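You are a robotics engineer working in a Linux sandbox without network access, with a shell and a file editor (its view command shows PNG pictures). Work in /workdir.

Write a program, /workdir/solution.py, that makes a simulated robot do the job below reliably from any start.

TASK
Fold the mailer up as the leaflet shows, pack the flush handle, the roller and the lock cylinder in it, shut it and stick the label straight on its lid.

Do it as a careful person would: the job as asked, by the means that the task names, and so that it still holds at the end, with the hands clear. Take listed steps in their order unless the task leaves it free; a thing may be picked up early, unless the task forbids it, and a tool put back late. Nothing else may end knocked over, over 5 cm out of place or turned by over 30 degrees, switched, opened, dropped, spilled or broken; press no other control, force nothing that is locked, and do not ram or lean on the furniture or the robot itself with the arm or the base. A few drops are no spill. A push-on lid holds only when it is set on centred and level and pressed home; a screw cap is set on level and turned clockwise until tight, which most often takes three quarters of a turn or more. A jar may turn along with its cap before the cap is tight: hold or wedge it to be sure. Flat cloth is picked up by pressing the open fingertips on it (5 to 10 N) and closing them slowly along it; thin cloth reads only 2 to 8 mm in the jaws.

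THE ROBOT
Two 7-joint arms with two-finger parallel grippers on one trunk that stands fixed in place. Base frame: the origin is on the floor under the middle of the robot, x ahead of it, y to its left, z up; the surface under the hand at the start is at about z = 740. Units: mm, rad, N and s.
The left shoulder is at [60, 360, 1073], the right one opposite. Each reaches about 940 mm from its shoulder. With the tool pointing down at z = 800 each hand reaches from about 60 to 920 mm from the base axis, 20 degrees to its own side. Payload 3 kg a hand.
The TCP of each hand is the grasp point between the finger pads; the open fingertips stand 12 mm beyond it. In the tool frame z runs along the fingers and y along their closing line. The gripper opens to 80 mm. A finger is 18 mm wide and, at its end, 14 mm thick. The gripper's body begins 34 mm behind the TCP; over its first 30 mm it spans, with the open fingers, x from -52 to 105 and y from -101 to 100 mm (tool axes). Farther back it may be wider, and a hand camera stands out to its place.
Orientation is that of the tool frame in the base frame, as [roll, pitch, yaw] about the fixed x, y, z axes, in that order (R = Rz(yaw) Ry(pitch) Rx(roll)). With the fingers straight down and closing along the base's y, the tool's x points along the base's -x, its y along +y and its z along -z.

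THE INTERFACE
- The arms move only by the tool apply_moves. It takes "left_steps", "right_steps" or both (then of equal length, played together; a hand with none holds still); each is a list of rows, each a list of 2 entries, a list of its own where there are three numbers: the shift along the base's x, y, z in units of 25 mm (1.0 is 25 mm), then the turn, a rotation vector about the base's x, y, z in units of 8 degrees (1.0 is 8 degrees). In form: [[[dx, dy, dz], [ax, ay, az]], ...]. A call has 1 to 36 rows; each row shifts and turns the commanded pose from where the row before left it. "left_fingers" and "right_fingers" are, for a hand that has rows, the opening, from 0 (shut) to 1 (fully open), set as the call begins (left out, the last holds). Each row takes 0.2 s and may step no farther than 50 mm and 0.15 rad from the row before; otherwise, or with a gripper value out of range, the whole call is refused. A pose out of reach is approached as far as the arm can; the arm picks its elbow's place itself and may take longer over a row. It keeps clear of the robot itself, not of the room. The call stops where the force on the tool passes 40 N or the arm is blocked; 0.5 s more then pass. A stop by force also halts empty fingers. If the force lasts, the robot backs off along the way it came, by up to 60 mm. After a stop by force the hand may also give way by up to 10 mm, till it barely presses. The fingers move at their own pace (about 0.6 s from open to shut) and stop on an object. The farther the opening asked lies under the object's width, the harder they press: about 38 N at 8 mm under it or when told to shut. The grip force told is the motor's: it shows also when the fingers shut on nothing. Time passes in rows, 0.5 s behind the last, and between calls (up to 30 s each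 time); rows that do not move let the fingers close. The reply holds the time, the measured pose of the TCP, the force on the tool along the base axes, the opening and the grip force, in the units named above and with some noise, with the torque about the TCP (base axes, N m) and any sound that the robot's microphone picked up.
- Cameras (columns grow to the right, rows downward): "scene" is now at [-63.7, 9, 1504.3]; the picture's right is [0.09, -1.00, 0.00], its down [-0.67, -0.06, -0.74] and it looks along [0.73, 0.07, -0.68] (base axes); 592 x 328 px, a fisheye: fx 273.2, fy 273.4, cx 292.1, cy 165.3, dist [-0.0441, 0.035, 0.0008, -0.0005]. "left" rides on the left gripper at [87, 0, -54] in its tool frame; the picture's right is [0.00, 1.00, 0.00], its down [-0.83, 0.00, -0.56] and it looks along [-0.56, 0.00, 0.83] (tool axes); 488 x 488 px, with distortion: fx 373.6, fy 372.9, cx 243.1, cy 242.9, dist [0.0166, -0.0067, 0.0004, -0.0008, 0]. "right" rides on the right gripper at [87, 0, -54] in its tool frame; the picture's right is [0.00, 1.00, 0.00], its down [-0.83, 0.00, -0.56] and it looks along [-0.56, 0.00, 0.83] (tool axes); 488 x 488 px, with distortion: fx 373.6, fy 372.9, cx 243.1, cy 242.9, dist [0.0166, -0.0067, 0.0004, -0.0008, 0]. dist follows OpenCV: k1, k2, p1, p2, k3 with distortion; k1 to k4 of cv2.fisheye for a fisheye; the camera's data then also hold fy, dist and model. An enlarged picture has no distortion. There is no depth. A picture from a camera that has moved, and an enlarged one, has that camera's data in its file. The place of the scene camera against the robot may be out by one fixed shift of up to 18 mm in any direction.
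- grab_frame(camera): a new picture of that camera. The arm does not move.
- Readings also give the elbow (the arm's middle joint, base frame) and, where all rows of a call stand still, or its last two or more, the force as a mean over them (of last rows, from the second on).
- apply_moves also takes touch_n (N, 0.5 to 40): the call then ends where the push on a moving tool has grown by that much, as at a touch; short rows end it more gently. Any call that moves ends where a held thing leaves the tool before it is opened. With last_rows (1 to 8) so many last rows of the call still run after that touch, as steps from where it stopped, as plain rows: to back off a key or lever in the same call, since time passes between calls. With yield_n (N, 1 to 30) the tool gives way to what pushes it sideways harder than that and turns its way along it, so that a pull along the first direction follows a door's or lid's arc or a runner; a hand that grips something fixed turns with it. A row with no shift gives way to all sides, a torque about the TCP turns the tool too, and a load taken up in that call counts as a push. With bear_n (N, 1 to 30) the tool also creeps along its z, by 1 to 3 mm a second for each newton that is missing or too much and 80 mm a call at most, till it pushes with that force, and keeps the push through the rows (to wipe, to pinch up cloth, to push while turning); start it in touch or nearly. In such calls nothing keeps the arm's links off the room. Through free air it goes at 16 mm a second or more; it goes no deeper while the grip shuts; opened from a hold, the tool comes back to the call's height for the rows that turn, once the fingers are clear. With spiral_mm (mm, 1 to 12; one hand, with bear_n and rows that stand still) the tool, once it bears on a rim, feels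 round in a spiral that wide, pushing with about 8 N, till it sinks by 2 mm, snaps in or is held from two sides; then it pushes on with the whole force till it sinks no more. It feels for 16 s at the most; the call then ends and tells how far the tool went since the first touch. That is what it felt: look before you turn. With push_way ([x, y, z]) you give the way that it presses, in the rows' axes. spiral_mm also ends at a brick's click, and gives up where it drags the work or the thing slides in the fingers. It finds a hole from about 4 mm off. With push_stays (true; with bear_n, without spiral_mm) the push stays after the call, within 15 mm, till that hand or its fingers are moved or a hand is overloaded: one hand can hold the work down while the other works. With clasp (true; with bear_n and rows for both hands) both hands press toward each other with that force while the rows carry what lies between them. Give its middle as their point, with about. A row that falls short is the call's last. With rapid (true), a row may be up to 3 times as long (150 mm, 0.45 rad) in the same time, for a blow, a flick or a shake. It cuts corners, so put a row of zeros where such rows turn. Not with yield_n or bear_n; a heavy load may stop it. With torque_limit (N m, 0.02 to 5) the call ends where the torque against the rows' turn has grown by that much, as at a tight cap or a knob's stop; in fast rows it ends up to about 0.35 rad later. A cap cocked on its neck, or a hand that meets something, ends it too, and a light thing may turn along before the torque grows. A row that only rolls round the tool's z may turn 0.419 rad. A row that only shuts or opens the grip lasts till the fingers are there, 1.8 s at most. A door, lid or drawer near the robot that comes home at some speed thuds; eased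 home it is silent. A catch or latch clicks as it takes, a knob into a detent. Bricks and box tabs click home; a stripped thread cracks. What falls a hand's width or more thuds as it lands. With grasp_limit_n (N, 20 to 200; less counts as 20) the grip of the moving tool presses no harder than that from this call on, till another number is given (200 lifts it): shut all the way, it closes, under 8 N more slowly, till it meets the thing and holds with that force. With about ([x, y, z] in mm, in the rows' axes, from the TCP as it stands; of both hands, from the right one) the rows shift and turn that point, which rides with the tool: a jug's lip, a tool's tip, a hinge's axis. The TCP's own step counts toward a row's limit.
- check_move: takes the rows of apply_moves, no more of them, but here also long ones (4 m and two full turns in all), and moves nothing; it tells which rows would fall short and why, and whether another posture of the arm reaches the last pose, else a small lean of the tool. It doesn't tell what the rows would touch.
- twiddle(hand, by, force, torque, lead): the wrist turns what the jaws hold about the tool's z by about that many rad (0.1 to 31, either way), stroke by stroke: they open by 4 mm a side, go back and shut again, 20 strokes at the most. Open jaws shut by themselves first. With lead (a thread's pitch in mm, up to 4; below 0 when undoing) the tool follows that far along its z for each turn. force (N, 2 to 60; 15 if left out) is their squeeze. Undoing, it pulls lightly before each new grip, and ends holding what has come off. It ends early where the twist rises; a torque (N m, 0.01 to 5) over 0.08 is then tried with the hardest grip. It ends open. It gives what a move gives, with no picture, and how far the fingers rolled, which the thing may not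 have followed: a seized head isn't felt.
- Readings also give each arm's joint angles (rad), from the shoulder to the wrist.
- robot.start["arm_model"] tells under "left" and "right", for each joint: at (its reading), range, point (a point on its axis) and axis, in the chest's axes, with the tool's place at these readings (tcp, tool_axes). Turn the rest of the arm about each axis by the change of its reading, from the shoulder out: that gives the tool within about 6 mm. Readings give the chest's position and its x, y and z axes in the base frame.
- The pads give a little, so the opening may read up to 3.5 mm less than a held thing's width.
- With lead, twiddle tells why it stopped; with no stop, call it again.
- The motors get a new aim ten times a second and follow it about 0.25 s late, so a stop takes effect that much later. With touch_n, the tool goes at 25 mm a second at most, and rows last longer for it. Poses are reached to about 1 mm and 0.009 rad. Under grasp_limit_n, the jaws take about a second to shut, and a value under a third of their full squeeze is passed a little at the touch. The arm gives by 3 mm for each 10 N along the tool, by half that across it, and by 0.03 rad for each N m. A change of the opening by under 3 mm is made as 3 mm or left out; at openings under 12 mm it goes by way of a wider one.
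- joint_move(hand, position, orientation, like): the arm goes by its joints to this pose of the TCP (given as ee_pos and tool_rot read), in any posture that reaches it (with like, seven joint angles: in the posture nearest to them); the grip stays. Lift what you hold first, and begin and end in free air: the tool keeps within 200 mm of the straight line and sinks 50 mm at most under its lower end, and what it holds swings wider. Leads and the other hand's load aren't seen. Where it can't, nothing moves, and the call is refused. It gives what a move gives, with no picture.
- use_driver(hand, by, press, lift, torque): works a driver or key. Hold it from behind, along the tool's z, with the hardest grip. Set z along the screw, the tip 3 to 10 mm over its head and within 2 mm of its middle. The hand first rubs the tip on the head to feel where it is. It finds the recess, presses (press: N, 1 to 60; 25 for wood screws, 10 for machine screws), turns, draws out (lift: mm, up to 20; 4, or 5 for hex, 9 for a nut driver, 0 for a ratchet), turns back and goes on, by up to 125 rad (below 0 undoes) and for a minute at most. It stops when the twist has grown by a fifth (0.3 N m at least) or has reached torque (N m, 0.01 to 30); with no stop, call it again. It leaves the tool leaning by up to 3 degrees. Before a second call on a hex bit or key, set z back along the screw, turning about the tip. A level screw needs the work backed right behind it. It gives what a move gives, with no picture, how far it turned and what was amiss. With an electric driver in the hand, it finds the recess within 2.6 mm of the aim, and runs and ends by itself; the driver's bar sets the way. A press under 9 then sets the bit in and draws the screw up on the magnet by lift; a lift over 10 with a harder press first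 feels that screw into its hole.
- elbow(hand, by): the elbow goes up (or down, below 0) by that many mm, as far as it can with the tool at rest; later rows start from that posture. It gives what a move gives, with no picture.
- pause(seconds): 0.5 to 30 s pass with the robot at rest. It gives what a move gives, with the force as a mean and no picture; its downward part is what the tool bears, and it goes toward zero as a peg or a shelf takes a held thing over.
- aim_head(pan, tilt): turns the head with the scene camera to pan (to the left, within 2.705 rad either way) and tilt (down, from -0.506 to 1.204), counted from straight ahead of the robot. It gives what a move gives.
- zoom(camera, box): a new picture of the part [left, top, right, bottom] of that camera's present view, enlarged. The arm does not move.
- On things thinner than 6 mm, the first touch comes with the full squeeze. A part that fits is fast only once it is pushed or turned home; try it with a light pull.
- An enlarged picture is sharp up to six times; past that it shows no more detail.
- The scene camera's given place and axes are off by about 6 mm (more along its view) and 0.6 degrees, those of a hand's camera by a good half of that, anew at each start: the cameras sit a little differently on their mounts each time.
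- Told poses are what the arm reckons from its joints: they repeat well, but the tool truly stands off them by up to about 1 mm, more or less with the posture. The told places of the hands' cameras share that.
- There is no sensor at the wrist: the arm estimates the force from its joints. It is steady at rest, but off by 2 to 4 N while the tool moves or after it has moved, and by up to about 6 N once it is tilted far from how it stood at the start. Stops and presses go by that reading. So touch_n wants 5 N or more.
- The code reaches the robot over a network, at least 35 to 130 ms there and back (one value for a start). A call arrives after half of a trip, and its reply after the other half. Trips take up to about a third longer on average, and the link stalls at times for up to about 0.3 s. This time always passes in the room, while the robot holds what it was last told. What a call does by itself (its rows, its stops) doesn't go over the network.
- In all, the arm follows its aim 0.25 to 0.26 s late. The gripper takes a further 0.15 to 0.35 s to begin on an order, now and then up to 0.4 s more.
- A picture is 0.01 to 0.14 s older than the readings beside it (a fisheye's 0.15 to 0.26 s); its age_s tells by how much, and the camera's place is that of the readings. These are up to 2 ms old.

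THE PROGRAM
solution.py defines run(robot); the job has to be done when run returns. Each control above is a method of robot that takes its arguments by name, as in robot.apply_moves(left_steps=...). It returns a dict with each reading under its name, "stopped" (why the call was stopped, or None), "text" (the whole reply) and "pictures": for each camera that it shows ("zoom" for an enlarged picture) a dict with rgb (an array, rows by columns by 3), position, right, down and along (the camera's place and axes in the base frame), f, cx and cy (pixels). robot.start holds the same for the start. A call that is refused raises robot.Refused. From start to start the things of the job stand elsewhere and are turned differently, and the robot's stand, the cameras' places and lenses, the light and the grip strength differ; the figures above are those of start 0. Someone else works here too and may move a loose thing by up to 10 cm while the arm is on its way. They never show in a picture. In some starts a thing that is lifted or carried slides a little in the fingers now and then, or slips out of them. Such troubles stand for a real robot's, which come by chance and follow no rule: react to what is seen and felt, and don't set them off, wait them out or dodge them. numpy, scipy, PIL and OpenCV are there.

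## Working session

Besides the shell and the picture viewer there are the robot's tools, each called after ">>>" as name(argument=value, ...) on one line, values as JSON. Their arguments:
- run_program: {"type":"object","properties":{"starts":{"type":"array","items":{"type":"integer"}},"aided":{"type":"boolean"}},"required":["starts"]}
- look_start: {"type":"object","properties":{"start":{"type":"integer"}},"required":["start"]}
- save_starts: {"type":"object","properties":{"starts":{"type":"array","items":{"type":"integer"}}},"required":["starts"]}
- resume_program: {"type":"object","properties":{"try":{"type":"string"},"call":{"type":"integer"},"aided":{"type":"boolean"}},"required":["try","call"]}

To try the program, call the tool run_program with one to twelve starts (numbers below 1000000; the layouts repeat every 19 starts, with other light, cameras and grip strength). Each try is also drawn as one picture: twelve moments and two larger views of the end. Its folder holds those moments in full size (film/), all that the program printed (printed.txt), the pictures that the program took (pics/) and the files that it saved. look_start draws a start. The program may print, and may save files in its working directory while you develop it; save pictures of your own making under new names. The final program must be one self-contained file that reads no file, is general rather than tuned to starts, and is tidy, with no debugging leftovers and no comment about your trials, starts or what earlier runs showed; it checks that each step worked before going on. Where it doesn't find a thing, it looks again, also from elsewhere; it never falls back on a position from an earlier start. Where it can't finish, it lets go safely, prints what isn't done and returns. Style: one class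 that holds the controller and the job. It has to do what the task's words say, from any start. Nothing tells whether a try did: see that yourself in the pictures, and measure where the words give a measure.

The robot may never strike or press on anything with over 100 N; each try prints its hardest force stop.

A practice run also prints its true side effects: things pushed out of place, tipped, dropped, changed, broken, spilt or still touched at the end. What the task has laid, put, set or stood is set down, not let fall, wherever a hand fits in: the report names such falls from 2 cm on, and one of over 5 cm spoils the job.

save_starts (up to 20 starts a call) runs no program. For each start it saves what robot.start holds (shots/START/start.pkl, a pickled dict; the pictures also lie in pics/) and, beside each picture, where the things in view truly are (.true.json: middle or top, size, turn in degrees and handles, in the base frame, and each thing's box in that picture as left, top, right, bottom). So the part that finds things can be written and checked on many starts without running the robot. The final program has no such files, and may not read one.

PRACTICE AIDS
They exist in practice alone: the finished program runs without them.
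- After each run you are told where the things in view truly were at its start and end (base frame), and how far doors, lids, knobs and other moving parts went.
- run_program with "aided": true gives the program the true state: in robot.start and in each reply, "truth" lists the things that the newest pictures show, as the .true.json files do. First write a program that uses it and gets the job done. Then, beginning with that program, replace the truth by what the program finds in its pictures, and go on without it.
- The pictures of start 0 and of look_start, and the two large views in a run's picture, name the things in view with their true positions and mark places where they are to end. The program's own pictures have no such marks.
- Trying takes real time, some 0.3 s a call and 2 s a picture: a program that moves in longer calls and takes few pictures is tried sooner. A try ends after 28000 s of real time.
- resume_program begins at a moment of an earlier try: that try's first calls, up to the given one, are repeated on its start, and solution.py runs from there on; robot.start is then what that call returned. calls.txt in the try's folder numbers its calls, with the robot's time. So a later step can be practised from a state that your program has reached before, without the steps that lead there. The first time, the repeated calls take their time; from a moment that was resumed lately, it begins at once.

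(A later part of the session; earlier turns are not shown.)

```bash
cd /workdir && cat src/a_geom.py src/b_ctl.py
```

```text
"""Fold a roll-end mailer with two arms, pack it, shut it and label it.

Lengths are in mm and angles in degrees. A pose is a pair (position, rotation) of a
hand's TCP. Unless said otherwise it is given in the mailer's frame: the origin lies on
the table under the middle of the mailer's base, x runs to its right, y toward its lid.
"""
import itertools
import re
from contextlib import suppress
from functools import partial

import cv2
import numpy as np
from scipy.optimize import minimize
from scipy.spatial.transform import Rotation

TABLE = 740.0
CARD = 3.0
WRIST = 207.0
HANDS = ('left', 'right')
SIDE = {'left': -1, 'right': 1}
OTHER = {'left': 'right', 'right': 'left'}


def vec(*values):
    return np.array(values, float)


def sin(angle):
    return np.sin(np.radians(angle))


def cos(angle):
    return np.cos(np.radians(angle))


def wrap(angle, period=360):
    return (angle + period / 2) % period - period / 2


def turn(axis, angle):
    return Rotation.from_euler(axis, angle, degrees=True)


def axes(z, x):
    """The rotation whose z axis is z and whose x axis lies nearest to x."""
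    z = np.array(z, float) / np.linalg.norm(z)
    x = np.array(x, float) - z * np.dot(x, z)
    x /= np.linalg.norm(x)
    return Rotation.from_matrix(np.stack([x, np.cross(z, x), z], 1))


def at(point, rot, spot=(0, 0, 12)):
    """The pose that brings a spot of the tool (its fingertips, if not given) to a point."""
    return np.array(point, float) - rot.apply(np.array(spot, float)), rot


def about(pose, centre, rot):
    centre = np.array(centre, float)
    return centre + rot.apply(pose[0] - centre), rot * pose[1]


def shifted(pose, dx=0.0, dy=0.0, dz=0.0):
    return pose[0] + vec(dx, dy, dz), pose[1]


def back(pose, distance):
    """The pose drawn back along the fingers."""
    return pose[0] - pose[1].apply([0, 0, distance]), pose[1]


def stride(start, end, step, spin):
    """How many steps of at most step mm and spin rad lead from one pose to another."""
    return int(np.ceil(max(1, np.linalg.norm(end[0] - start[0]) / step,
                           (end[1] * start[1].inv()).magnitude() / spin)))


def between(start, end, count):
    """Evenly spaced poses after one pose, up to another."""
    twist = (end[1] * start[1].inv()).as_rotvec()
    return [(start[0] + (end[0] - start[0]) * share, Rotation.from_rotvec(twist * share) * start[1])
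            for share in np.arange(1, count + 1) / count]


def listed(path):
    return path if isinstance(path, list) else [path]


def apart(place, other):
    """How far, at most, the mailer's corners are from where they would be at another place."""
    return np.linalg.norm(place[:2] - other[:2]) + 2 * abs(wrap(place[2] - other[2]))


def corners(low, high):
    return np.array(list(itertools.product(*zip(low, high))), float)


def lattice(low, high, spacing=25):
    """Points that cover a rectangle on the table."""
    xs, ys = (np.linspace(a, b, int((b - a) / spacing) + 2) for a, b in zip(low, high))
    return np.array([(x, y, 0) for x in xs for y in ys])


def mirrored(half):
    return half + [(-x, y) for x, y in reversed(half)]


def blank_panels():
    """name: (parent, a point of its crease, the axis that folds it up, its flat outline)"""
    panels = {
        'base': (None, None, None, mirrored([(108.3, -56.5), (108.3, 56.5)])),
        'front': ('base', (0, -56.5), (-1, 0), mirrored([(104.8, -115.5), (104.8, -56.5)])),
        'back': ('base', (0, 56.5), (1, 0), mirrored([(104.8, 56.5), (104.8, 115.5)])),
        'lid': ('back', (0, 115.5), (1, 0), mirrored([(97, 115.5), (97, 225)])),
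        'tuck': ('lid', (0, 225), (1, 0),
                 mirrored([(91.5, 225), (91, 256), (88, 267), (80, 274.5), (69, 277)])),
    }
    ear = [(104.8, 58.5), (156, 60), (156, 97), (131, 111), (104.8, 113.5)]
    sides = {
        'back ear': ('back', 104.8, ear),
        'front ear': ('front', 104.8, [(x, -y) for x, y in ear]),
        'outer': ('base', 108.3, [(108.3, -57.5), (167.3, -57.5), (167.3, 57.5), (108.3, 57.5)]),
        'top': ('outer', 167.3, [(167.3, -54), (174.2, -54), (174.2, 54), (167.3, 54)]),
        'inner': ('top', 174.2, [(174.2, -53.5), (230.5, -51.5), (230.5, 51.5), (174.2, 53.5)]),
        'wing': ('lid', 97, [(97, 117), (107, 120.5), (120.5, 130), (136, 147.5), (146, 165),
                             (146, 201.5), (97, 216)]),
    }
    for hand, s in SIDE.items():
        for name, (parent, crease, outline) in sides.items():
            parent = parent if parent in panels else f'{hand} {parent}'
            panels[f'{hand} {name}'] = (parent, (s * crease, 0), (0, -s),
                                        [(s * x, y) for x, y in outline])
    return panels


def rim_of(panels, spacing=5.0):
    """Points along the rims of all panels: each one's panel, place, and way outward."""
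    names, points, outs = [], [], []
    for name, (_, _, _, outline) in panels.items():
        outline = np.array(outline, float)
        for start, end in zip(outline, np.roll(outline, -1, 0)):
            length = np.linalg.norm(end - start)
            out = (end - start)[::-1] * (1, -1) / length
            count = max(1, int(length / spacing))
            names += [name] * count
            points += [start + (end - start) * (i + 0.5) / count for i in range(count)]
            outs += [out * np.sign(out @ (start - outline.mean(0)))] * count
    return np.array(names), np.array(points), np.array(outs)


def inside(outline, points, margin=0.0):
    """Whether points lie within a convex outline, by a margin."""
    outline = np.array(outline, float)
    inward = (np.roll(outline, -1, 0) - outline)[:, ::-1] * (1, -1)
    inward /= np.linalg.norm(inward, axis=1, keepdims=True)
    inward *= np.sign(inward[0] @ (outline.mean(0) - outline[0]))
    return (points @ inward.T - (outline * inward).sum(1)).min(1) > margin


PANELS = blank_panels()
CREASES = [name for name in PANELS if name != 'base']
RIM_PANELS, RIM_POINTS, RIM_OUTS = rim_of(PANELS)
RIM_INDEX = np.array([list(PANELS).index(name) for name in RIM_PANELS])
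CUT = ~np.any([inside(panel[3], RIM_POINTS + 0.5 * RIM_OUTS) for panel in PANELS.values()], 0)
BLANK = np.array([(x, y, 0) for panel in PANELS.values() for x, y in panel[3]])


def hinged(frame, crease, axis, angle):
    """A frame (rotation matrix, shift) turned about a level line through a point of its own."""
    cross = np.array([[0, 0, axis[1]], [0, 0, -axis[0]], [-axis[1], axis[0], 0]], float)
    rot, crease = np.eye(3) + sin(angle) * cross + (1 - cos(angle)) * cross @ cross, vec(*crease, 0)
    return frame[0] @ rot, frame[1] + frame[0] @ (crease - rot @ crease)


def panel_frames(state):
    """The frames that take each flat panel to its place in the base frame.

    The lid's weight can tilt the base up about the back wall's crease, so that wall's
    angle counts from the table.
    """
    c, s = cos(state['yaw']), sin(state['yaw'])
    level = np.array([[c, -s, 0], [s, c, 0], [0, 0, 1]]), vec(state['x'], state['y'], TABLE + CARD / 2)
    frames = {'base': hinged(level, *PANELS['back'][1:3], -state['tilt'])}
    for name in CREASES:
        parent, crease, axis, _ = PANELS[name]
        frames[name] = hinged(level if name == 'back' else frames[parent], crease, axis, state[name])
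    return frames


def panel_points(frames, name, points, face=0):
    """Points of a flat panel in the base frame; face is 1 inside, -1 outside, 0 between."""
    rot, shift = frames[name]
    return np.array(points, float) @ rot[:, :2].T + shift + rot[:, 2] * face * CARD / 2


def rim_points(frames, face=0, offsets=0.0):
    """All points of the panels' rims in the base frame, maybe offset within their panels."""
    rots, shifts = (np.array(values)[RIM_INDEX] for values in zip(*(frames[name] for name in PANELS)))
    flat = np.column_stack([RIM_POINTS + offsets, np.broadcast_to(face * CARD / 2, len(RIM_POINTS))])
    return np.einsum('nij,nj->ni', rots, flat) + shifts


def hand_boxes(opening):
    """Boxes (low corner, high corner) in the tool frame that hold a hand, fingers first."""
    boxes = []
    for s in (-1, 1):
        for thick, z0, z1 in ((14, -7, 12), (24, -34, -7)):
            y0, y1 = sorted((s * opening / 2, s * (opening / 2 + thick)))
            boxes.append(((-10, y0, z0), (10, y1, z1)))
    return boxes + [((-22, -101, -66), (22, 101, -34)), ((-32, -101, -100), (32, 101, -48)),
                    ((-52, -18, -86), (-28, 18, -42)), ((28, -15, -85), (112, 15, -42)),
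                    ((-50, -50, -230), (50, 50, -100))]


def project(camera, points):
    """Pixel and depth of points of the base frame."""
    local = (np.asarray(points, float) - camera['position']) @ camera['axes']
    depth = local[..., 2]
    a, b = (local[..., i] / np.maximum(depth, 1e-3) for i in (0, 1))
    square = a * a + b * b
    if camera.get('model') == 'fisheye':
        radius = np.sqrt(square) + 1e-12
        angle = np.arctan(radius)
        gain = angle * np.polyval([*camera['dist'][::-1], 1], angle ** 2) / radius
        a, b = a * gain, b * gain
    elif camera.get('dist') is not None:
        k1, k2, p1, p2, k3 = camera['dist']
        gain = np.polyval([k3, k2, k1, 1], np.minimum(square, 1.5))
        a, b = (a * gain + 2 * p1 * a * b + p2 * (square + 2 * a * a),
                b * gain + 2 * p2 * a * b + p1 * (square + 2 * b * b))
    return np.stack([camera['f'] * a + camera['cx'],
                     camera.get('fy', camera['f']) * b + camera['cy']], -1), depth


def homography(view):
    """The matrix that takes a direction to its pixel in a picture without distortion."""
    return np.array([[view['f'], 0, view['cx']], [0, view['f'], view['cy']], [0, 0, 1]]) @ view['axes'].T


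def sample(image, pixels, outside=0.0):
    """An image's values at an array (rows, columns, 2) of pixels."""
    pixels = np.clip(pixels, -1e4, 1e4).astype(np.float32)
    return cv2.remap(image, pixels[..., 0], pixels[..., 1], cv2.INTER_LINEAR,
                     borderValue=(outside,) * 4)


def fill(mask, pixels, convex=False):
    """Paint a polygon, or the hull of some pixels, into a mask."""
    pixels = np.round(np.clip(pixels, -1e4, 1e4) * 16).astype(np.int32)
    cv2.fillPoly(mask, [cv2.convexHull(pixels) if convex else pixels], 1, shift=4)


def chroma(rgb, blur=0.8):
    """Redness and yellowness, which shadows hardly change, and the log of the brightness."""
    log = np.log(cv2.GaussianBlur(rgb.astype(np.float32), (0, 0), blur) + 4)
    return np.stack([log[..., 0] - log[..., 1], log[..., 1] - log[..., 2], log[..., 1]], -1)


BALL = np.array([v / np.linalg.norm(v) for v in itertools.product((-1, 0, 1), repeat=3) if any(v)])
CARD_TINT = vec(0.12, 0.125)
CELL = 4.0
MAP = np.stack(np.meshgrid(np.arange(120, 960, CELL), np.arange(-760, 560, CELL), indexing='ij'), -1)
ACROSS = axes([0, 0, -1], [0, -1, 0])
ALONG = {hand: axes([0, 0, -1], [s, 0, 0]) for hand, s in SIDE.items()}
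NEUTRAL = axes([0, 0, -1], [-1, 0, 0])
# joint angles of a parked arm: with the elbow up, out by 55, 75 and 35 degrees, in by 15 and 25
POSTURES = (vec(0, -0.2, 0, 2.6, 0, 0.8, 0), vec(-1.86, 0.95, 1.82, 2.52, -1.01, 1.2, 0.63),
            vec(-1.76, 1.28, 1.81, 2.5, -1.21, 1.48, 0.75), vec(-2.01, 0.63, 1.91, 2.56, -0.74, 0.97, 0.45),
            vec(2.24, 0.35, -2.33, 2.59, 0.34, 0.83, -0.35), vec(1.99, 0.48, -2.08, 2.57, 0.54, 0.89, -0.5))
ITEMS = {'flush handle': (110, 32, 17), 'roller': (82, 23, 17), 'lock cylinder': (60, 32, 14)}
# width in the jaws, whether it is taken by its length, how far from its middle
GRIPS = {'flush handle': (32, False, 20), 'roller': (23, False, 0), 'lock cylinder': (60, True, 0)}
# in the tray: the fingertips' place, the hand's turn, the opening that lets go, a last shift
BERTHS = {'flush handle': ((-53, 8, 25.5), turn('x', 12) * ALONG['left'], 38, 0),
          'roller': ((60, 0, 19), ACROSS, 34, 9),
          'lock cylinder': ((-20, -28, 19), ACROSS, 68, 0)}
# a flap's length, where along it it is pushed, how far it is bent, the jaws' opening,
# how far the hand tilts at the end and how far it leans from the start
FLAPS = {'inner': (55.8, 0, 172, 20, 0, 0), 'back ear': (51.2, 76, 143, 40, 15, 22)}
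CAMERA_PLACE, CAMERA_VIEW = vec(87, 0, -54), vec(-0.56, 0, 0.83)
HAND_HULL = np.concatenate([corners(*box) for box in hand_boxes(80)])
HAND_POINTS = np.concatenate([lattice((-32, -101), (32, 101)), lattice((-52, -18), (112, 18))])
BLANK_POINTS = np.array([(x, y, 0) for x, y in RIM_POINTS[::4]] + list(BLANK))
WORK_LANES = lattice((-305, -60), (305, 148))
SQUEEZE_LANES = np.concatenate([lattice((-365, -34), (365, 34)), lattice((-282, -112), (282, 128))])
PIVOT = vec(0, 40, 0)
FRONT_CREASE, BACK_CREASE, LID_CREASE = vec(0, -56.5, 1.5), vec(0, 56.5, 1.5), vec(0, 56.5, 60.5)
LABEL = (76, 90)
LABEL_HEIGHT = 75.0
# ways to hold the label: how far the hand is swung round to the right, and its camera's side
HOLDS = ((0, 1), (20, 1), (0, -1), (25, -1), (45, -1))


def item_extent(name):
    """Half the length and width that an item may take up, the roller's wheels included."""
    return vec(49, 20) if name == 'roller' else vec(*ITEMS[name][:2]) / 2


class Trouble(Exception):
    """A step did not go as it should."""
class MailerJob:
    """The controller and the job."""

    def __init__(self, robot):
        self.robot = robot
        self.reading = robot.start
        self.arms = robot.start['arm_model']
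        self.chest = vec(*robot.start['chest position'])
        self.aim = {hand: self.measured(hand) for hand in HANDS}
        self.state = {'x': 480.0, 'y': -50.0, 'yaw': -90.0, 'tilt': 0.0, **dict.fromkeys(CREASES, 0.0),
                      **{(camera, i): 0.0 for camera in ('scene', *HANDS) for i in range(6)}}
        self.table_tint = {}
        self.table_light = {}
        self.items = {}
        self.overview = self.backdrop = self.label = self.work = self.off_way = None
        self.taken = None  # where the item in the left hand was picked up
        self.hold = None  # how the label lies in the right hand
        self.locked, self.fetched = set(), set()
        self.clicks = 0
        self.work_in(0, 0, -90)

    # ---- frames and readings

    def work_in(self, x, y, yaw):
        """Give poses in the frame of a thing that stands at this place on the table."""
        self.origin, self.heading = vec(x, y, TABLE), turn('z', yaw)

    def work_on_mailer(self):
        self.work_in(*self.mailer_place())

    def mailer_place(self):
        return vec(self.state['x'], self.state['y'], self.state['yaw'])

    def to_base(self, pose):
        return self.origin + self.heading.apply(pose[0]), self.heading * pose[1]

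    def to_work(self, pose):
        return self.heading.inv().apply(pose[0] - self.origin), self.heading.inv() * pose[1]

    def seen_from(self, place, pose):
        """Bring a pose from the frame of a thing at some place into the frame of the work."""
        return self.to_work((self.placed(pose[0], place), turn('z', place[2]) * pose[1]))

    def measured(self, hand):
        return (np.array(self.reading[hand + '_ee_pos'], float),
                Rotation.from_euler('xyz', self.reading[hand + '_tool_rot']))

    def now(self, hand):
        return self.to_work(self.aim[hand])

    def joints(self, hand):
        return vec(*self.reading[hand + '_joint angles'])

    def opening(self, hand):
        return self.reading[hand + '_opening']

    def grips(self, hand):
        return self.reading[hand + '_finger_force'] > 5 and self.opening(hand) > 0.8

    def take(self, reading):
        self.reading = reading
        self.clicks += sum(line.count('click') for line in reading['text'].splitlines() if 'heard' in line)

    def settle(self, *hands):
        """Take a hand's aim from where it is, after a stop or so that no error adds up."""
        for hand in hands:
            self.aim[hand] = self.measured(hand)

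    # ---- the arms' postures

    def arm_pose(self, hand, joints):
        """For some joint angles: the TCP's place and axes, its rates by joint, and the joints' places."""
        arm = self.arms[hand]
        rot, shift, points, ways = np.eye(3), np.zeros(3), [], []
        for point, axis, angle in zip(arm['point'], arm['axis'], joints - arm['at']):
            points.append(rot @ point + shift)
            ways.append(rot @ axis)
            swing = cv2.Rodrigues(ways[-1] * angle)[0]
            rot, shift = swing @ rot, swing @ (shift - points[-1]) + points[-1]
        tcp = rot @ arm['tcp'] + shift
        rates = np.hstack([np.cross(ways, tcp - points) / 300, ways]).T
        return tcp + self.chest, rot @ np.transpose(arm['tool_axes']), rates, points + self.chest

    def follow(self, hand, joints, poses):
        """Lead an arm's model through poses of the base frame by the least motion of its joints.

        Returns the last joint angles and the arm's ease, which is under 1 if it comes near a
        joint's end, a singular posture, itself or the trunk.
        """
        low, high = np.transpose(self.arms[hand]['range'])
        ease = 1.0
        for position, rot in poses:
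            for tries_left in range(4, -1, -1):
                tcp, tool, rates, points = self.arm_pose(hand, joints)
                error = np.r_[(position - tcp) / 300, cv2.Rodrigues(rot.as_matrix() @ tool.T)[0].ravel()]
                if error @ error < 1e-4 or not tries_left:
                    break
                joints = joints + rates.T @ np.linalg.solve(rates @ rates.T + 1e-3 * np.eye(6), error)
            fold = high[3] - 0.22 * min(np.sin(joints[4]), 0) ** 2 - joints[3]
            ease = min(ease, min(*(joints - low), *(high - joints), fold) / 0.12,
                       np.linalg.svd(rates, compute_uv=False)[-1] / 0.3, (-SIDE[hand] * points[3, 1] - 40) / 120)
        return joints, ease

    def eases(self, hand, path, posture=None):
        """An arm's least ease up to each pose of a path: as it stands, or once parked in a posture."""
        last, joints = self.now(hand), self.joints(hand)
        if posture is not None:
            last, joints = self.parking(hand), self.parked_joints(hand, posture)
        eases = []
        for pose in self.route(hand, last, path[0]) + path[1:]:
            joints, ease = self.follow(hand, joints, map(self.to_base, between(last, pose, stride(last, pose, 70, 0.25))))
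            last, eases = pose, eases + [ease]
        return np.minimum.accumulate(eases)[-len(path):]

    def ease(self, hand, path, posture=None):
        return self.eases(hand, path, posture)[-1]

    def postures(self, hand, path):
        """Pairs of ease and posture (None for the present one) for a path, the best first."""
        ranks = [(self.ease(hand, path) + 0.05, None)]
        ranks += [(self.ease(hand, path, posture), posture) for posture in POSTURES]
        return sorted(ranks, key=lambda rank: -rank[0])

    def best_ease(self, hand, path, enough=0.6):
        best = -np.inf
        for posture in (None, *POSTURES):
            if best < enough:
                best = max(best, self.ease(hand, path, posture))
        return min(best, enough)

    def parking(self, hand):
        """A pose at the mailer's side, where a hand hides nothing."""
        out = max(400 - SIDE[hand] * self.state['y'], 400)
        return self.to_work((vec(480, -SIDE[hand] * out, TABLE + 240), NEUTRAL))

    def parked_joints(self, hand, posture):
        start = self.arm_pose(hand, posture)[0], NEUTRAL
        return self.follow(hand, posture, between(start, self.to_base(self.parking(hand)), 5))[0]

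    def park_in(self, hand, posture):
        """From free air, take an arm by its joints to its parking place."""
        position, rot = self.to_base(self.parking(hand))
        try:
            self.take(self.robot.joint_move(hand=hand, position=position.tolist(),
                                            orientation=rot.as_euler('xyz').tolist(),
                                            like=self.parked_joints(hand, posture).tolist()))
        except self.robot.Refused:
            pass
        self.settle(hand)

    # ---- moving

    def spread(self, paths, step, spin):
        """Both hands' paths in the base frame, equally long and cut into short steps."""
        paths = {hand: [self.to_base(pose) for pose in listed(path)] for hand, path in paths.items()}
        last, poses = dict(self.aim), {hand: [] for hand in HANDS}
        for i in range(max(map(len, paths.values()), default=1)):
            goal = {**last, **{hand: path[min(i, len(path) - 1)] for hand, path in paths.items()}}
            count = max(stride(last[hand], goal[hand], step, spin) for hand in HANDS)
            for hand in HANDS:
                poses[hand] += between(last[hand], goal[hand], count)
            last = goal
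        return poses

    def rows(self, poses):
        """The rows that lead both hands from their aims through poses of the base frame."""
        return {hand + '_steps': [[((after[0] - before[0]) / 25).tolist(),
                                   ((after[1] * before[1].inv()).as_rotvec(degrees=True) / 8).tolist()]
                                  for before, after in zip([self.aim[hand], *path], path)]
                for hand, path in poses.items()}

    def move(self, paths=None, jaws=None, step=45, spin=0.14, wait=0, strict=True, loose=False, **options):
        """Lead hands along paths (hand: a pose or a list of poses) with these jaw openings.

        wait adds still rows at the end. A move that is stopped or falls short raises
        Trouble, or returns False if it is not strict. In a loose move, card is meant to
        slide in the fingers, and that does not end it.
        """
        poses = self.spread(paths or {}, step, spin)
        fingers = {hand + '_fingers': width / 80 for hand, width in (jaws or {}).items()}
        for hand in HANDS:
            poses[hand] += poses[hand][-1:] * wait
        while poses['left']:
            part, done = {hand: poses[hand][:36] for hand in HANDS}, 36
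            self.take(self.robot.apply_moves(**self.rows(part), **fingers, **options))
            self.aim = {hand: part[hand][-1] for hand in HANDS}
            slip = re.search(r'row (\d+).*left the tool', self.reading['stopped'] or '')
            lag = max(np.linalg.norm(self.measured(hand)[0] - self.aim[hand][0]) for hand in HANDS)
            if slip and loose:
                self.settle(*HANDS)
                done = max(int(slip[1]) - 1, 1)
            elif self.reading['stopped'] or lag > 16 or 'out of reach' in self.reading['text']:
                self.settle(*HANDS)
                if strict:
                    raise Trouble(self.reading['stopped'] or 'a hand fell short of its way')
                return False
            poses, fingers = {hand: poses[hand][done:] for hand in HANDS}, {}
        return True

    def can_reach(self, paths):
        """Whether the robot itself finds no fault with going to and along some paths."""
        paths = {hand: self.route(hand, self.now(hand), path[0]) + path[:0:-(len(path) // 16 + 1)][::-1]
                 for hand, path in paths.items()}
        reply = self.robot.check_move(**self.rows(self.spread(paths, 1e4, 1.5)))
        return not any(reply.get(hand + ' hand would fall short') for hand in HANDS)

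    def route(self, hand, start, goal, height=None):
        """Up, across with all of the hand over a height, and down; the wrist never winds up."""
        if height is None:
            height = max(self.mailer_points()[:, 2].max() - TABLE, LABEL_HEIGHT) + 25
            height += 80 * (self.hold is not None)
        ends = [self.to_base(start), self.to_base(goal)]
        rolls, leans, middle = [], [], 70 * SIDE[hand]
        for _, rot in ends:
            _, _, z, w = (rot * NEUTRAL.inv()).as_quat()
            rolls.append(middle + wrap(2 * np.degrees(np.arctan2(z, w)) - middle))
            leans.append((rot * NEUTRAL.inv() * turn('z', -rolls[-1])).as_rotvec())
        poses = []
        for share in np.linspace(0, 1, 5):
            position, roll, lean = (a + (b - a) * share for a, b in ([p for p, _ in ends], rolls, leans))
            rot = Rotation.from_rotvec(lean) * turn('z', roll) * NEUTRAL
            lack = TABLE + height - (position + rot.apply(HAND_HULL))[:, 2].min()
            poses.append(self.to_work(self.uncramped(shifted((position, rot), dz=max(lack, 0)))))
        return poses + [goal]

    def from_shoulder(self, hand, pose):
        """The way from a shoulder to the wrist, for a pose of the base frame."""
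        return back(pose, WRIST)[0] - self.chest - self.arms[hand]['point'][0]

    def uncramped(self, pose):
        """A pose of the base frame, moved outward if its wrist is too near a shoulder."""
        way = min((self.from_shoulder(hand, pose) for hand in HANDS), key=np.linalg.norm)
        level = np.linalg.norm(way[:2])
        lack = max(np.sqrt(max(340 ** 2 - way[2] ** 2, 0)) - level, 0)
        return shifted(pose, *(way[:2] * lack / level))

    def suit(self, hand, path):
        """Give an arm a posture in which it follows a path with ease; returns whether it can."""
        if self.ease(hand, path) > 0.95 and self.can_reach({hand: path}):
            return True
        first, *others = [posture for _, posture in self.postures(hand, path)]
        for posture in (first, *others[:2], first):
            if posture is not None:
                self.park(hand)
                self.park_in(hand, posture)
            if self.can_reach({hand: path}):
                return True
        return False

    def travel(self, paths, jaws=None):
        """Take hands through free air to the first poses of their paths."""
        for hand, path in paths.items():
            self.suit(hand, listed(path))
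        self.move({hand: self.route(hand, self.now(hand), listed(path)[0]) for hand, path in paths.items()}, jaws)
        self.settle(*paths)

    def parked(self, hand):
        return stride(self.now(hand), self.parking(hand), 40, 0.1) == 1

    def park(self, *hands):
        routes = {hand: self.route(hand, self.now(hand), self.parking(hand)) for hand in hands if not self.parked(hand)}
        if routes and not self.move(routes, strict=False):
            for hand in routes:
                if self.reading['stopped'] or self.now(hand)[0][2] < 110:
                    raise Trouble('a hand cannot get clear')
                self.park_in(hand, POSTURES[0])
        self.settle(*routes)

    def let_go(self, hand, opening=30, distance=70):
        self.move(jaws={hand: opening}, wait=2, loose=True)
        self.move({hand: back(self.now(hand), distance)}, step=20, loose=True)
```

```bash
cd /workdir && cat src/c_see.py src/d_things.py
```

```text
    # ---- pictures

    def picture(self, camera, around=None):
        """A new picture of a camera; with around, one enlarged to hold these points."""
        if around is None:
            view = dict(self.robot.grab_frame(camera=camera)['pictures'][camera])
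        else:
            pixels = project(self.corrected(self.overview), around)[0].reshape(-1, 2)
            height, width = self.overview['rgb'].shape[:2]
            low = np.clip(pixels.min(0), 0, (width - 40, height - 40))
            high = np.clip(pixels.max(0), low + 39, (width - 1, height - 1))
            reply = self.robot.zoom(camera=camera, box=[int(v) for v in (*low, *high)])
            view = dict(reply['pictures']['zoom'])
        return self.prepare(view, camera)

    def prepare(self, view, camera):
        view['camera'] = camera
        view['axes'] = np.stack([view['right'], view['down'], view['along']], 1).astype(float)
        view['position'] = np.array(view['position'], float)
        view['chroma'] = chroma(view['rgb'])
        view['hidden'] = self.robot_mask(view)
        return view

    def corrected(self, view, state=None):
        """A picture's camera with the error of its mount taken out."""
        error = [(state or self.state)[view['camera'], i] for i in range(6)]
        twist = Rotation.from_rotvec(error[3:], degrees=True).as_matrix()
        return {**view, 'position': view['position'] + view['axes'] @ error[:3],
                'axes': view['axes'] @ twist}

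    def robot_mask(self, view):
        """The pixels that the arms and hands may cover."""
        camera = self.corrected(view)
        parts = []
        for hand in HANDS:
            position, rot = self.measured(hand)
            boxes = hand_boxes(self.reading[hand + '_opening'])
            own = hand == view['camera']
            parts += [position + rot.apply(corners(vec(*low) - 2, vec(*high) + 2))
                      for low, high in (boxes[:4] if own else boxes)]
            if not own:
                _, _, rates, joints = self.arm_pose(hand, self.joints(hand))
                shoulder, upper, elbow, wrist = joints[[0, 2, 3, 5]]
                bend, forearm, flex = rates[3:, 3:6].T
                links = [(shoulder, upper, 75), (elbow - 60 * bend, elbow + 60 * bend, 68), (elbow, wrist, 66),
                         (wrist + 340 * forearm, wrist, 68), (wrist + 78 * SIDE[hand] * flex, wrist + 200 * forearm, 62),
                         (wrist, position - rot.apply([0, 0, WRIST]), 60),
                         (*position - rot.apply([[0, 0, 240], [0, 0, 130]]), 56)]
                parts += [np.concatenate([start + BALL * radius, end + BALL * radius]) for start, end, radius in links]
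        mask = np.zeros(view['rgb'].shape[:2], np.uint8)
        for part in parts:
            pixels, depth = project(camera, part)
            if depth.min() > 10:
                fill(mask, pixels, convex=True)
        return mask > 0

    def cardness(self, view):
        """1 where a picture has the colour of card, 0 for the table's, else not a number."""
        if 'card' not in view:
            tint = view['chroma'][..., :2] - self.table_tint[view['camera']]
            level = (tint @ CARD_TINT / (CARD_TINT @ CARD_TINT)).astype(np.float32)
            vivid = cv2.morphologyEx(np.uint8(level > 2.8), cv2.MORPH_OPEN, np.ones((5, 5)))
            unknown = view['hidden'] | (cv2.dilate(vivid, np.ones((7, 7))) > 0)
            view['card'] = np.where(unknown, np.nan, np.clip(level, 0, 1)).astype(np.float32)
        return view['card']

    def from_above(self, view, image, grid, height=0.0, outside=0.0):
        """An image as it falls on the points (rows, columns, 2) of a level plane."""
        points = np.dstack([grid, np.full(grid.shape[:2], TABLE + height)])
        pixels, depth = project(self.corrected(view), points)
        pixels[depth < 10] = -10
        return sample(image, pixels, outside)

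    def learn_tint(self, view):
        """Take the table's colour in this camera from the two commonest colours on it."""
        colours = self.from_above(view, view['chroma'], MAP, outside=np.nan)
        seen = self.from_above(view, np.uint8(~view['hidden']), MAP) > 0
        colours = colours[seen & np.isfinite(colours).all(-1)]
        bins = np.arange(-0.3, 0.6, 0.01)
        counts = cv2.GaussianBlur(np.histogram2d(*colours[:, :2].T, [bins, bins])[0], (0, 0), 1.2)
        both = counts * np.roll(counts, -np.round(CARD_TINT / 0.01).astype(int), (0, 1))
        tint = bins[list(np.unravel_index(both.argmax(), both.shape))] + 0.005
        table = colours[np.linalg.norm(colours[:, :2] - tint, axis=1) < 0.03]
        self.table_tint[view['camera']] = np.median(table[:, :2], 0)
        self.table_light[view['camera']] = np.median(table[:, 2])

    # ---- the mailer in pictures

    def mailer_points(self):
        frames = panel_frames(self.state)
        return np.concatenate([panel_points(frames, name, panel[3]) for name, panel in PANELS.items()])

    @staticmethod
    def silhouette(camera, frames):
        mask = np.zeros(camera['rgb'].shape[:2], np.uint8)
        for name, panel in PANELS.items():
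            faces = [panel_points(frames, name, panel[3], face) for face in (-1, 1)]
            pixels, depth = project(camera, np.concatenate(faces))
            if depth.min() > 10:
                fill(mask, pixels, convex=True)
        return mask

    def learn_backdrop(self, view):
        """Note what looks like card or its cuts, but isn't, in an enlarged picture of the head's."""
        mailer = cv2.dilate(self.silhouette(self.corrected(view), panel_frames(self.state)), np.ones((15, 15)))
        lookalike = ((self.cardness(view) > 0.5) | (self.darkness(view) > 0.2)) & (mailer == 0)
        self.backdrop = cv2.dilate(np.uint8(lookalike), np.ones((3, 3))), homography(view)

    def mailer_picture(self, margin=35):
        view = self.picture('scene', self.mailer_points()[:, None] + corners((-margin, -margin, 0), (margin, margin, 0)))
        if self.backdrop:
            mask, to_pixels = self.backdrop
            view['hidden'] |= cv2.warpPerspective(mask, homography(view) @ np.linalg.inv(to_pixels),
                                                  view['hidden'].shape[::-1]) > 0
        return view

    def search_mailer(self, view, yaws):
        """Find the mailer anywhere on the table; returns whether it was found."""
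        card = np.nan_to_num(2 * self.from_above(view, self.cardness(view), MAP, outside=np.nan) - 1)
        half = 100
        card = np.pad(card, half).astype(np.float32)
        eye = self.corrected(view)['position']
        best = (-np.inf, None, None)
        for yaw in yaws:
            frames = panel_frames({**self.state, 'yaw': yaw})
            shape = np.zeros((2 * half + 1,) * 2, np.uint8)
            for name, panel in PANELS.items():
                points = panel_points(frames, name, panel[3]) - eye
                points = eye + points * (TABLE - eye[2]) / points[:, 2:]
                fill(shape, (points[:, 1::-1] - (self.state['y'], self.state['x'])) / CELL + half)
            rim = cv2.dilate(shape, np.ones((7, 7))) - shape
            template = (shape.astype(np.float32) - rim) / float(shape.sum() + rim.sum())
            _, score, _, (column, row) = cv2.minMaxLoc(cv2.matchTemplate(card, template, cv2.TM_CCORR))
            if score > best[0]:
                best = (score, MAP[row, column], yaw)
        if best[0] > 0.3:
            self.state.update(x=float(best[1][0]), y=float(best[1][1]), yaw=wrap(best[2]))
        return best[0] > 0.5

    def darkness(self, view):
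        """How much each pixel lies on a thin dark line, as the card's flutes are where cut."""
        if 'dark' not in view:
            dip = cv2.morphologyEx(view['chroma'][..., 2], cv2.MORPH_BLACKHAT, np.ones((9, 9)))
            dip = cv2.GaussianBlur(np.clip((dip - 0.08) / 0.4, 0, 1), (0, 0), 1)
            view['dark'] = np.where(view['hidden'], np.nan, dip).astype(np.float32)
        return view['dark']

    @staticmethod
    def flutes_in_sight(eye, frames):
        """Which rim points lie on cuts across the flutes that face the eye, unhidden by any panel."""
        points = rim_points(frames)
        rays = eye - points
        facing = ((rim_points(frames, 0, RIM_OUTS) - points) * rays).sum(1) / np.linalg.norm(rays, axis=1)
        rows = np.flatnonzero(CUT & (np.abs(RIM_OUTS[:, 1]) > 0.6) & (facing > 0.4))
        for name, (rot, shift) in frames.items():
            start, ray = (points[rows] - shift) @ rot, rays[rows] @ rot
            share = -start[:, 2] / (ray[:, 2] + 1e-9)
            hit = (start + share[:, None] * ray)[:, :2]
            rows = rows[~((share > 0.004) & inside(PANELS[name][3], hit, -2))]
        return rows

    def match_edges(self, view, state, reach, skip):
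        """Pair points of the mailer's silhouette and of its dark cuts with such edges near them."""
        camera, frames = self.corrected(view, state), panel_frames(state)
        (inner, depth), (outer, _), (ahead, _) = (
            project(camera, rim_points(frames, *values)) for values in ((1,), (-1,), (1, RIM_OUTS[:, ::-1] * (1, -1))))
        across = (ahead - inner)[:, ::-1] * (1, -1)
        across /= np.linalg.norm(across, axis=1, keepdims=True) + 1e-9
        rows, normal = np.tile(np.arange(len(inner)), 2), np.concatenate([across, -across])
        face = np.where(((inner - outer)[rows] * normal).sum(1) > 0, 1, -1)
        pixel = np.where(face[:, None] > 0, inner[rows], outer[rows])
        beyond = sample(self.silhouette(camera, frames), pixel[:, None] + normal[:, None] * vec(2.5, 4.5)[:, None], 1)
        cuts = self.flutes_in_sight(camera['position'], frames) if view['camera'] == 'scene' else rows[:0]
        keep = (beyond.max(1) == 0) & (depth[rows] > 30)
        rows, normal, face, pixel = (np.concatenate([values[keep], more]) for values, more in (
            (rows, cuts), (normal, across[cuts]), (face, 0 * cuts), (pixel, (inner + outer)[cuts] / 2)))
        if not len(rows):
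            return None
        scale = camera['f'] / depth[rows]
        span = int(np.ceil(reach * np.median(scale))) + 1
        offsets = np.arange(-span, span + 1.0)
        line = pixel[:, None] + normal[:, None] * offsets[:, None]
        fall = sum(weight * sign * sample(self.cardness(view), line - normal[:, None] * sign * k, np.nan)
                   for k, weight in ((1, 0.4), (2, 0.4), (3, 0.2)) for sign in (1, -1))
        along = normal[:, None, ::-1] * (1, -1) * scale[:, None, None]
        dark = sum(sample(self.darkness(view), line + along * k, np.nan) for k in (-2.5, 0, 2.5)) / 2
        strength = np.where(face[:, None] == 0, dark, fall)
        strength[np.isin(RIM_PANELS[rows], list(skip))] = np.nan
        seen = np.isfinite(strength[:, span])
        strength = np.nan_to_num(strength)
        peak = np.clip((strength * (1 - 0.3 * (offsets / span) ** 2)).argmax(1), 1, 2 * span - 1)
        low, top, high = (strength[np.arange(len(peak)), peak + k] for k in (-1, 0, 1))
        found = (top > 0.4) & (top >= np.maximum(low, high)) & (np.minimum(low, high) > 0)
        shift = offsets[peak] + 0.5 * (high - low) / np.maximum(2 * top - low - high, 1e-3)
        return {'view': view, 'rows': rows[found], 'face': face[found], 'seen': seen.sum(),
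                'normal': normal[found] / scale[found, None], 'pixel': (pixel + normal * shift[:, None])[found]}

    def edge_errors(self, matches, state):
        """How far, in mm, each matched point lies off its edge."""
        frames, errors = panel_frames(state), []
        middle = rim_points(frames)
        inward = rim_points(frames, 1) - middle
        for match in matches:
            points = middle[match['rows']] + inward[match['rows']] * match['face'][:, None]
            pixels = project(self.corrected(match['view'], state), points)[0]
            errors.append(((pixels - match['pixel']) * match['normal']).sum(1))
        return np.concatenate(errors)

    def fit(self, views, doubt, reaches, skip=()):
        """Fit the values named in doubt (name: likely error) to the edges in some pictures.

        The panels in skip don't count. Returns the share of the edges in sight that were met.
        """
        keys, spread = list(doubt), np.array(list(doubt.values()), float)
        state, change = dict(self.state), np.zeros(len(keys))

        def changed(by):
            return {**self.state, **{k: self.state[k] + v for k, v in zip(keys, by * spread)}}

        for reach in reaches:
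            matches = [m for m in (self.match_edges(view, state, reach, skip) for view in views) if m]
            if sum(len(m['rows']) for m in matches) < 10:
                return 0.0
            errors = self.edge_errors(matches, state)
            slopes = np.stack([(self.edge_errors(matches, changed(change + step)) - errors) / 0.01
                               for step in 0.01 * np.eye(len(keys))], 1)
            step = np.zeros(len(keys))
            for width in np.geomspace(reach, reach / 4, 6):
                weights = 0.5 / (1 + ((errors + slopes @ step) / width) ** 2) ** 2
                information = slopes.T @ (slopes * weights[:, None]) + np.eye(len(keys))
                step = -np.linalg.solve(information, slopes.T @ (weights * errors) + change)
            change = change + step
            state = changed(change)
        self.state = state
        return (np.abs(errors + slopes @ step) < 1.8).sum() / max(sum(m['seen'] for m in matches), 1)

    def agreement(self, view, state):
        """How well a picture bears out a state, as an area in square mm."""
        camera, frames = self.corrected(view), panel_frames(state)
        pixels, depth = project(camera, rim_points(frames))
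        card = np.nansum(2 * self.cardness(view)[self.silhouette(camera, frames) > 0] - 1)
        pixels = pixels[self.flutes_in_sight(camera['position'], frames)]
        pixels = pixels[np.unique(pixels // 4, axis=0, return_index=True)[1]]
        dark = np.nansum(np.minimum(sample(self.darkness(view), pixels[None], np.nan), 0.5) - 0.25) if len(pixels) else 0
        return card * (depth.mean() / camera['f']) ** 2 + 120 * dark

    def scan(self, views, name):
        """Try all angles of a crease, and take another if the pictures clearly ask for it."""
        now = self.state[name]
        least, most = (-75, 110) if 'front ear' in name else {'lid': (-99, 93), 'tilt': (0, 40)}.get(name, (-3, 110))
        angles = [now, *np.arange(least, most, 3.0)]
        self.state[name] = max(angles, key=lambda angle: -abs(angle - now) - 60 * (angle != now) + sum(
            self.agreement(view, {**self.state, name: angle}) for view in views))

    def measure(self, views, changed=()):
        """Fit the mailer to some pictures; the creases named as changed may stand at any angle.

        Returns the share of the edges in sight that were met.
        """
        place = {'x': 5, 'y': 5, 'yaw': 2}
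        moved = set(changed)
        for name in CREASES:
            if PANELS[name][0] in moved:
                moved.add(name)
        self.fit(views, place, (10, 5), moved)
        for name in changed:
            self.scan(views, name)
        creases = {name: 3 for name in CREASES if name not in self.locked}
        return self.fit(views, {**place, **creases, **dict.fromkeys(changed, 6)}, (6, 3, 2))

    # ---- the other things in pictures

    def looks_like(self, view, name):
        """How much each pixel has the colour of an item or of the label, from 0 to 1."""
        red, yellow = np.moveaxis(view['chroma'][..., :2] - self.table_tint[view['camera']], -1, 0)
        light = view['chroma'][..., 2] - self.table_light[view['camera']]

        def over(values, level, softness=0.1):
            return np.clip(0.5 + (values - level) / (2 * softness), 0, 1)

        if name == 'roller':
            match = over(red, 0.34) * over(yellow, 0.3)
        elif name == 'lock cylinder':
            glare = over(view['chroma'][..., 2], np.log(232), 0.04) * over(light, 0.15)
            match = np.maximum(over(yellow, 0.36) * over(-red, -0.36), glare)
        elif name == 'flush handle':
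            grey = over(-yellow, 0.08, 0.03) * over(-light, 0.0)
            match = np.maximum(over(-light, 0.65, 0.25) * over(-yellow - 0.1 * light, 0.04, 0.05), grey)
            match = np.maximum(match, over(red, 0.5) * over(-yellow, -0.3))
        elif name == 'header':
            match = over(-yellow, 0.5, 0.15)
        else:
            match = np.maximum(over(-yellow, 0.5, 0.15), over(light, 0.18))
        return match.astype(np.float32)

    @staticmethod
    def placed(points, place):
        """Points of a thing's own frame in the base frame, for its place (x, y, yaw)."""
        return turn('z', place[2]).apply(points) + (place[0], place[1], TABLE)

    def search_patch(self, view, image, patches, height, likely):
        """The best place for a pattern of level rectangles (x0, y0, x1, y1, weight) in an image."""
        image = np.where(view['hidden'], 0, 2 * image - 1).astype(np.float32)
        half = 24
        plan = np.pad(self.from_above(view, cv2.GaussianBlur(image, (0, 0), 1), MAP, height), half)
        best = (-np.inf, None)
        for yaw in range(0, 360, 6):
            template = np.zeros((2 * half + 1,) * 2, np.float32)
            for x0, y0, x1, y1, weight in patches:
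                points = turn('z', yaw).apply([(x0, y0, 0), (x1, y0, 0), (x1, y1, 0), (x0, y1, 0)])
                area = np.zeros(template.shape, np.uint8)
                fill(area, points[:, 1::-1] / CELL + half)
                template[area > 0] = weight
            scores = cv2.matchTemplate(plan, template / np.abs(template).sum(), cv2.TM_CCORR)
            _, score, _, (column, row) = cv2.minMaxLoc(scores * likely)
            if score > best[0]:
                best = (score, vec(*MAP[row, column], yaw))
        return best

    def fit_outline(self, view, image, shape, guess, spread):
        """Fit the outline of shape(values), a convex set of points, to a bright patch.

        Returns the values and the contrast along the outline, which is 1 at best.
        """
        camera = self.corrected(view)
        image = np.where(view['hidden'], np.nan, image).astype(np.float32)
        scale = camera['f'] / max(project(camera, shape(guess))[1].mean(), 30)

        def contrast(values, width):
            hull = cv2.convexHull(project(camera, shape(values))[0].astype(np.float32))[:, 0]
            sides = np.roll(hull, -1, 0) - hull
            lengths = np.linalg.norm(sides, axis=1)
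            inward = sides[:, ::-1] * (-1, 1) / (lengths[:, None] + 1e-9)
            points = hull[:, None] + sides[:, None] * np.linspace(0.03, 0.97, 20)[:, None]
            steps = [sample(image, points + inward[:, None] * depth, np.nan)
                     - sample(image, points - inward[:, None] * depth, np.nan)
                     for depth in width * vec(0.25, 0.6, 1)]
            return np.nan_to_num(np.mean(steps, 0)).mean(1) @ lengths / lengths.sum()

        values = np.array(guess, float)
        for width, share in ((max(6 * scale, 4), 1), (max(2 * scale, 2.5), 0.3)):
            simplex = np.vstack([values, values + np.diag(spread) * share])
            result = minimize(lambda v: -contrast(v, width), values, method='Nelder-Mead',
                              options={'initial_simplex': simplex, 'xatol': 0.05, 'fatol': 1e-3})
            values = result.x
        return values, -result.fun

    def find_item(self, view, name, likely):
        """The place (x, y, yaw) of an item in a picture, or None; likely weights the table's spots."""
        length, width, height = ITEMS[name]
        image = self.looks_like(view, name)
        size = int(view['f'] / np.linalg.norm(view['position'] - (*self.items.get(name, (480, 0))[:2], TABLE)) * 11)
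        image = cv2.morphologyEx(image, cv2.MORPH_CLOSE, cv2.getStructuringElement(cv2.MORPH_ELLIPSE, (size | 1,) * 2))
        x, y = length / 2, width / 2
        patches = [(-x - 16, -y - 16, x + 16, y + 16, -1), (-x - 4, -y - 4, x + 4, y + 4, 0), (-x, -y, x, y, 2)]
        score, guess = self.search_patch(view, image, patches, height / 2, likely)
        if score < 0.52:
            return None
        cut = 4 if name == 'lock cylinder' else 0
        body = np.concatenate([corners((-x, cut - y, 0), (x, y - cut, height)), corners((-x, -y, cut), (x, y, height - cut))])
        place, contrast = self.fit_outline(view, image, lambda v: self.placed(body, v), guess, (3, 3, 4))
        return place if contrast > 0.33 else None

    def find_label(self, view, height, likely=1):
        """The place of the label where it lies level at a height, or None."""
        x, y = LABEL[0] / 2, LABEL[1] / 2
        paper = cv2.morphologyEx(self.looks_like(view, 'label'), cv2.MORPH_CLOSE, np.ones((7, 7)))
        header = self.looks_like(view, 'header')
        score, guess = self.search_patch(
            view, paper, [(-x - 12, -y - 12, x + 12, y + 12, -2), (-x, -y, x, y, 1)], height, likely)
        if score < 0.45:
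            return None
        strip = np.array([[(u, y - 7, height) for u in np.linspace(-30, 30, 13)]])
        camera = self.corrected(view)
        guess = max((guess + (0, 0, half) for half in (0, 180)),
                    key=lambda v: sample(header, project(camera, self.placed(strip[0], v))[0][None]).mean())
        sheet = corners((-x, -y, height), (x, y, height))
        place, contrast = self.fit_outline(view, paper, lambda v: self.placed(sheet, v), guess, (3, 3, 4))
        return place if contrast > 0.4 else None

    def map_table(self, view):
        """Find the table's near edge, and how far each spot is from things that must stay."""
        red, yellow, light = np.moveaxis(self.from_above(view, view['chroma'], MAP, outside=np.nan), -1, 0)
        rows, columns = MAP[:, 0, 0], MAP[0, :, 1]
        profile = np.nanmedian(np.nan_to_num(light[:, np.abs(columns - self.state['y']) < 450]), 1)
        rise = np.roll(profile, -3) - np.roll(profile, 1)
        rise[(rows < rows[4]) | (rows > self.state['x'])] = 0
        strong = np.flatnonzero(rise > min(0.2, 0.5 * rise.max()))
        self.edge = rows[strong[-1]] + CELL
        tint = np.dstack([red, yellow]) - self.table_tint['scene']
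        level = np.clip(tint @ CARD_TINT / (CARD_TINT @ CARD_TINT), 0, 1.3)
        odd = np.linalg.norm(tint - level[..., None] * CARD_TINT, axis=-1)
        free = np.uint8((odd < 0.05) & (np.abs(light - self.table_light['scene'] + 0.1) < 0.5))
        for name, place in self.items.items():
            x, y = ITEMS[name][0] / 2 + 25, ITEMS[name][1] / 2 + 25
            self.paint(free, self.placed(corners((-x, -y, 0), (x, y, 0)), place))
        self.paint(free, self.placed(BLANK * 1.03, [self.state[k] for k in ('x', 'y', 'yaw')]))
        free = cv2.morphologyEx(free, cv2.MORPH_CLOSE, np.ones((2, 2)))
        free[rows < self.edge + 12] = 0
        free = cv2.morphologyEx(free, cv2.MORPH_OPEN, np.ones((5, 5)))
        labels = cv2.connectedComponents(free, connectivity=4)[1]
        self.table = labels == np.bincount(labels[free > 0]).argmax()
        clear = np.uint8(self.table | (rows < self.edge + 24)[:, None])
        seam = np.flatnonzero(self.table.sum(0) > 40)[-1]
        wider = clear.copy()
        wider[:, seam - 4:seam + 9] = 1
        self.room, self.head_room = (
            CELL * (cv2.distanceTransform(area, cv2.DIST_L2, 5) - cv2.distanceTransform(1 - area, cv2.DIST_L2, 5))
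            for area in (clear, wider))

    @staticmethod
    def cells(points):
        return (np.asarray(points)[..., 1::-1] - MAP[0, 0, ::-1]) / CELL

    def paint(self, mask, points):
        """Paint the hull of some points of the base frame into a mask of the table."""
        fill(mask, self.cells(points), convex=True)

    def least(self, field, points):
        """The least value that a map of the table has at some points."""
        return float(sample(field, self.cells(points).reshape(1, -1, 2)).min())
```

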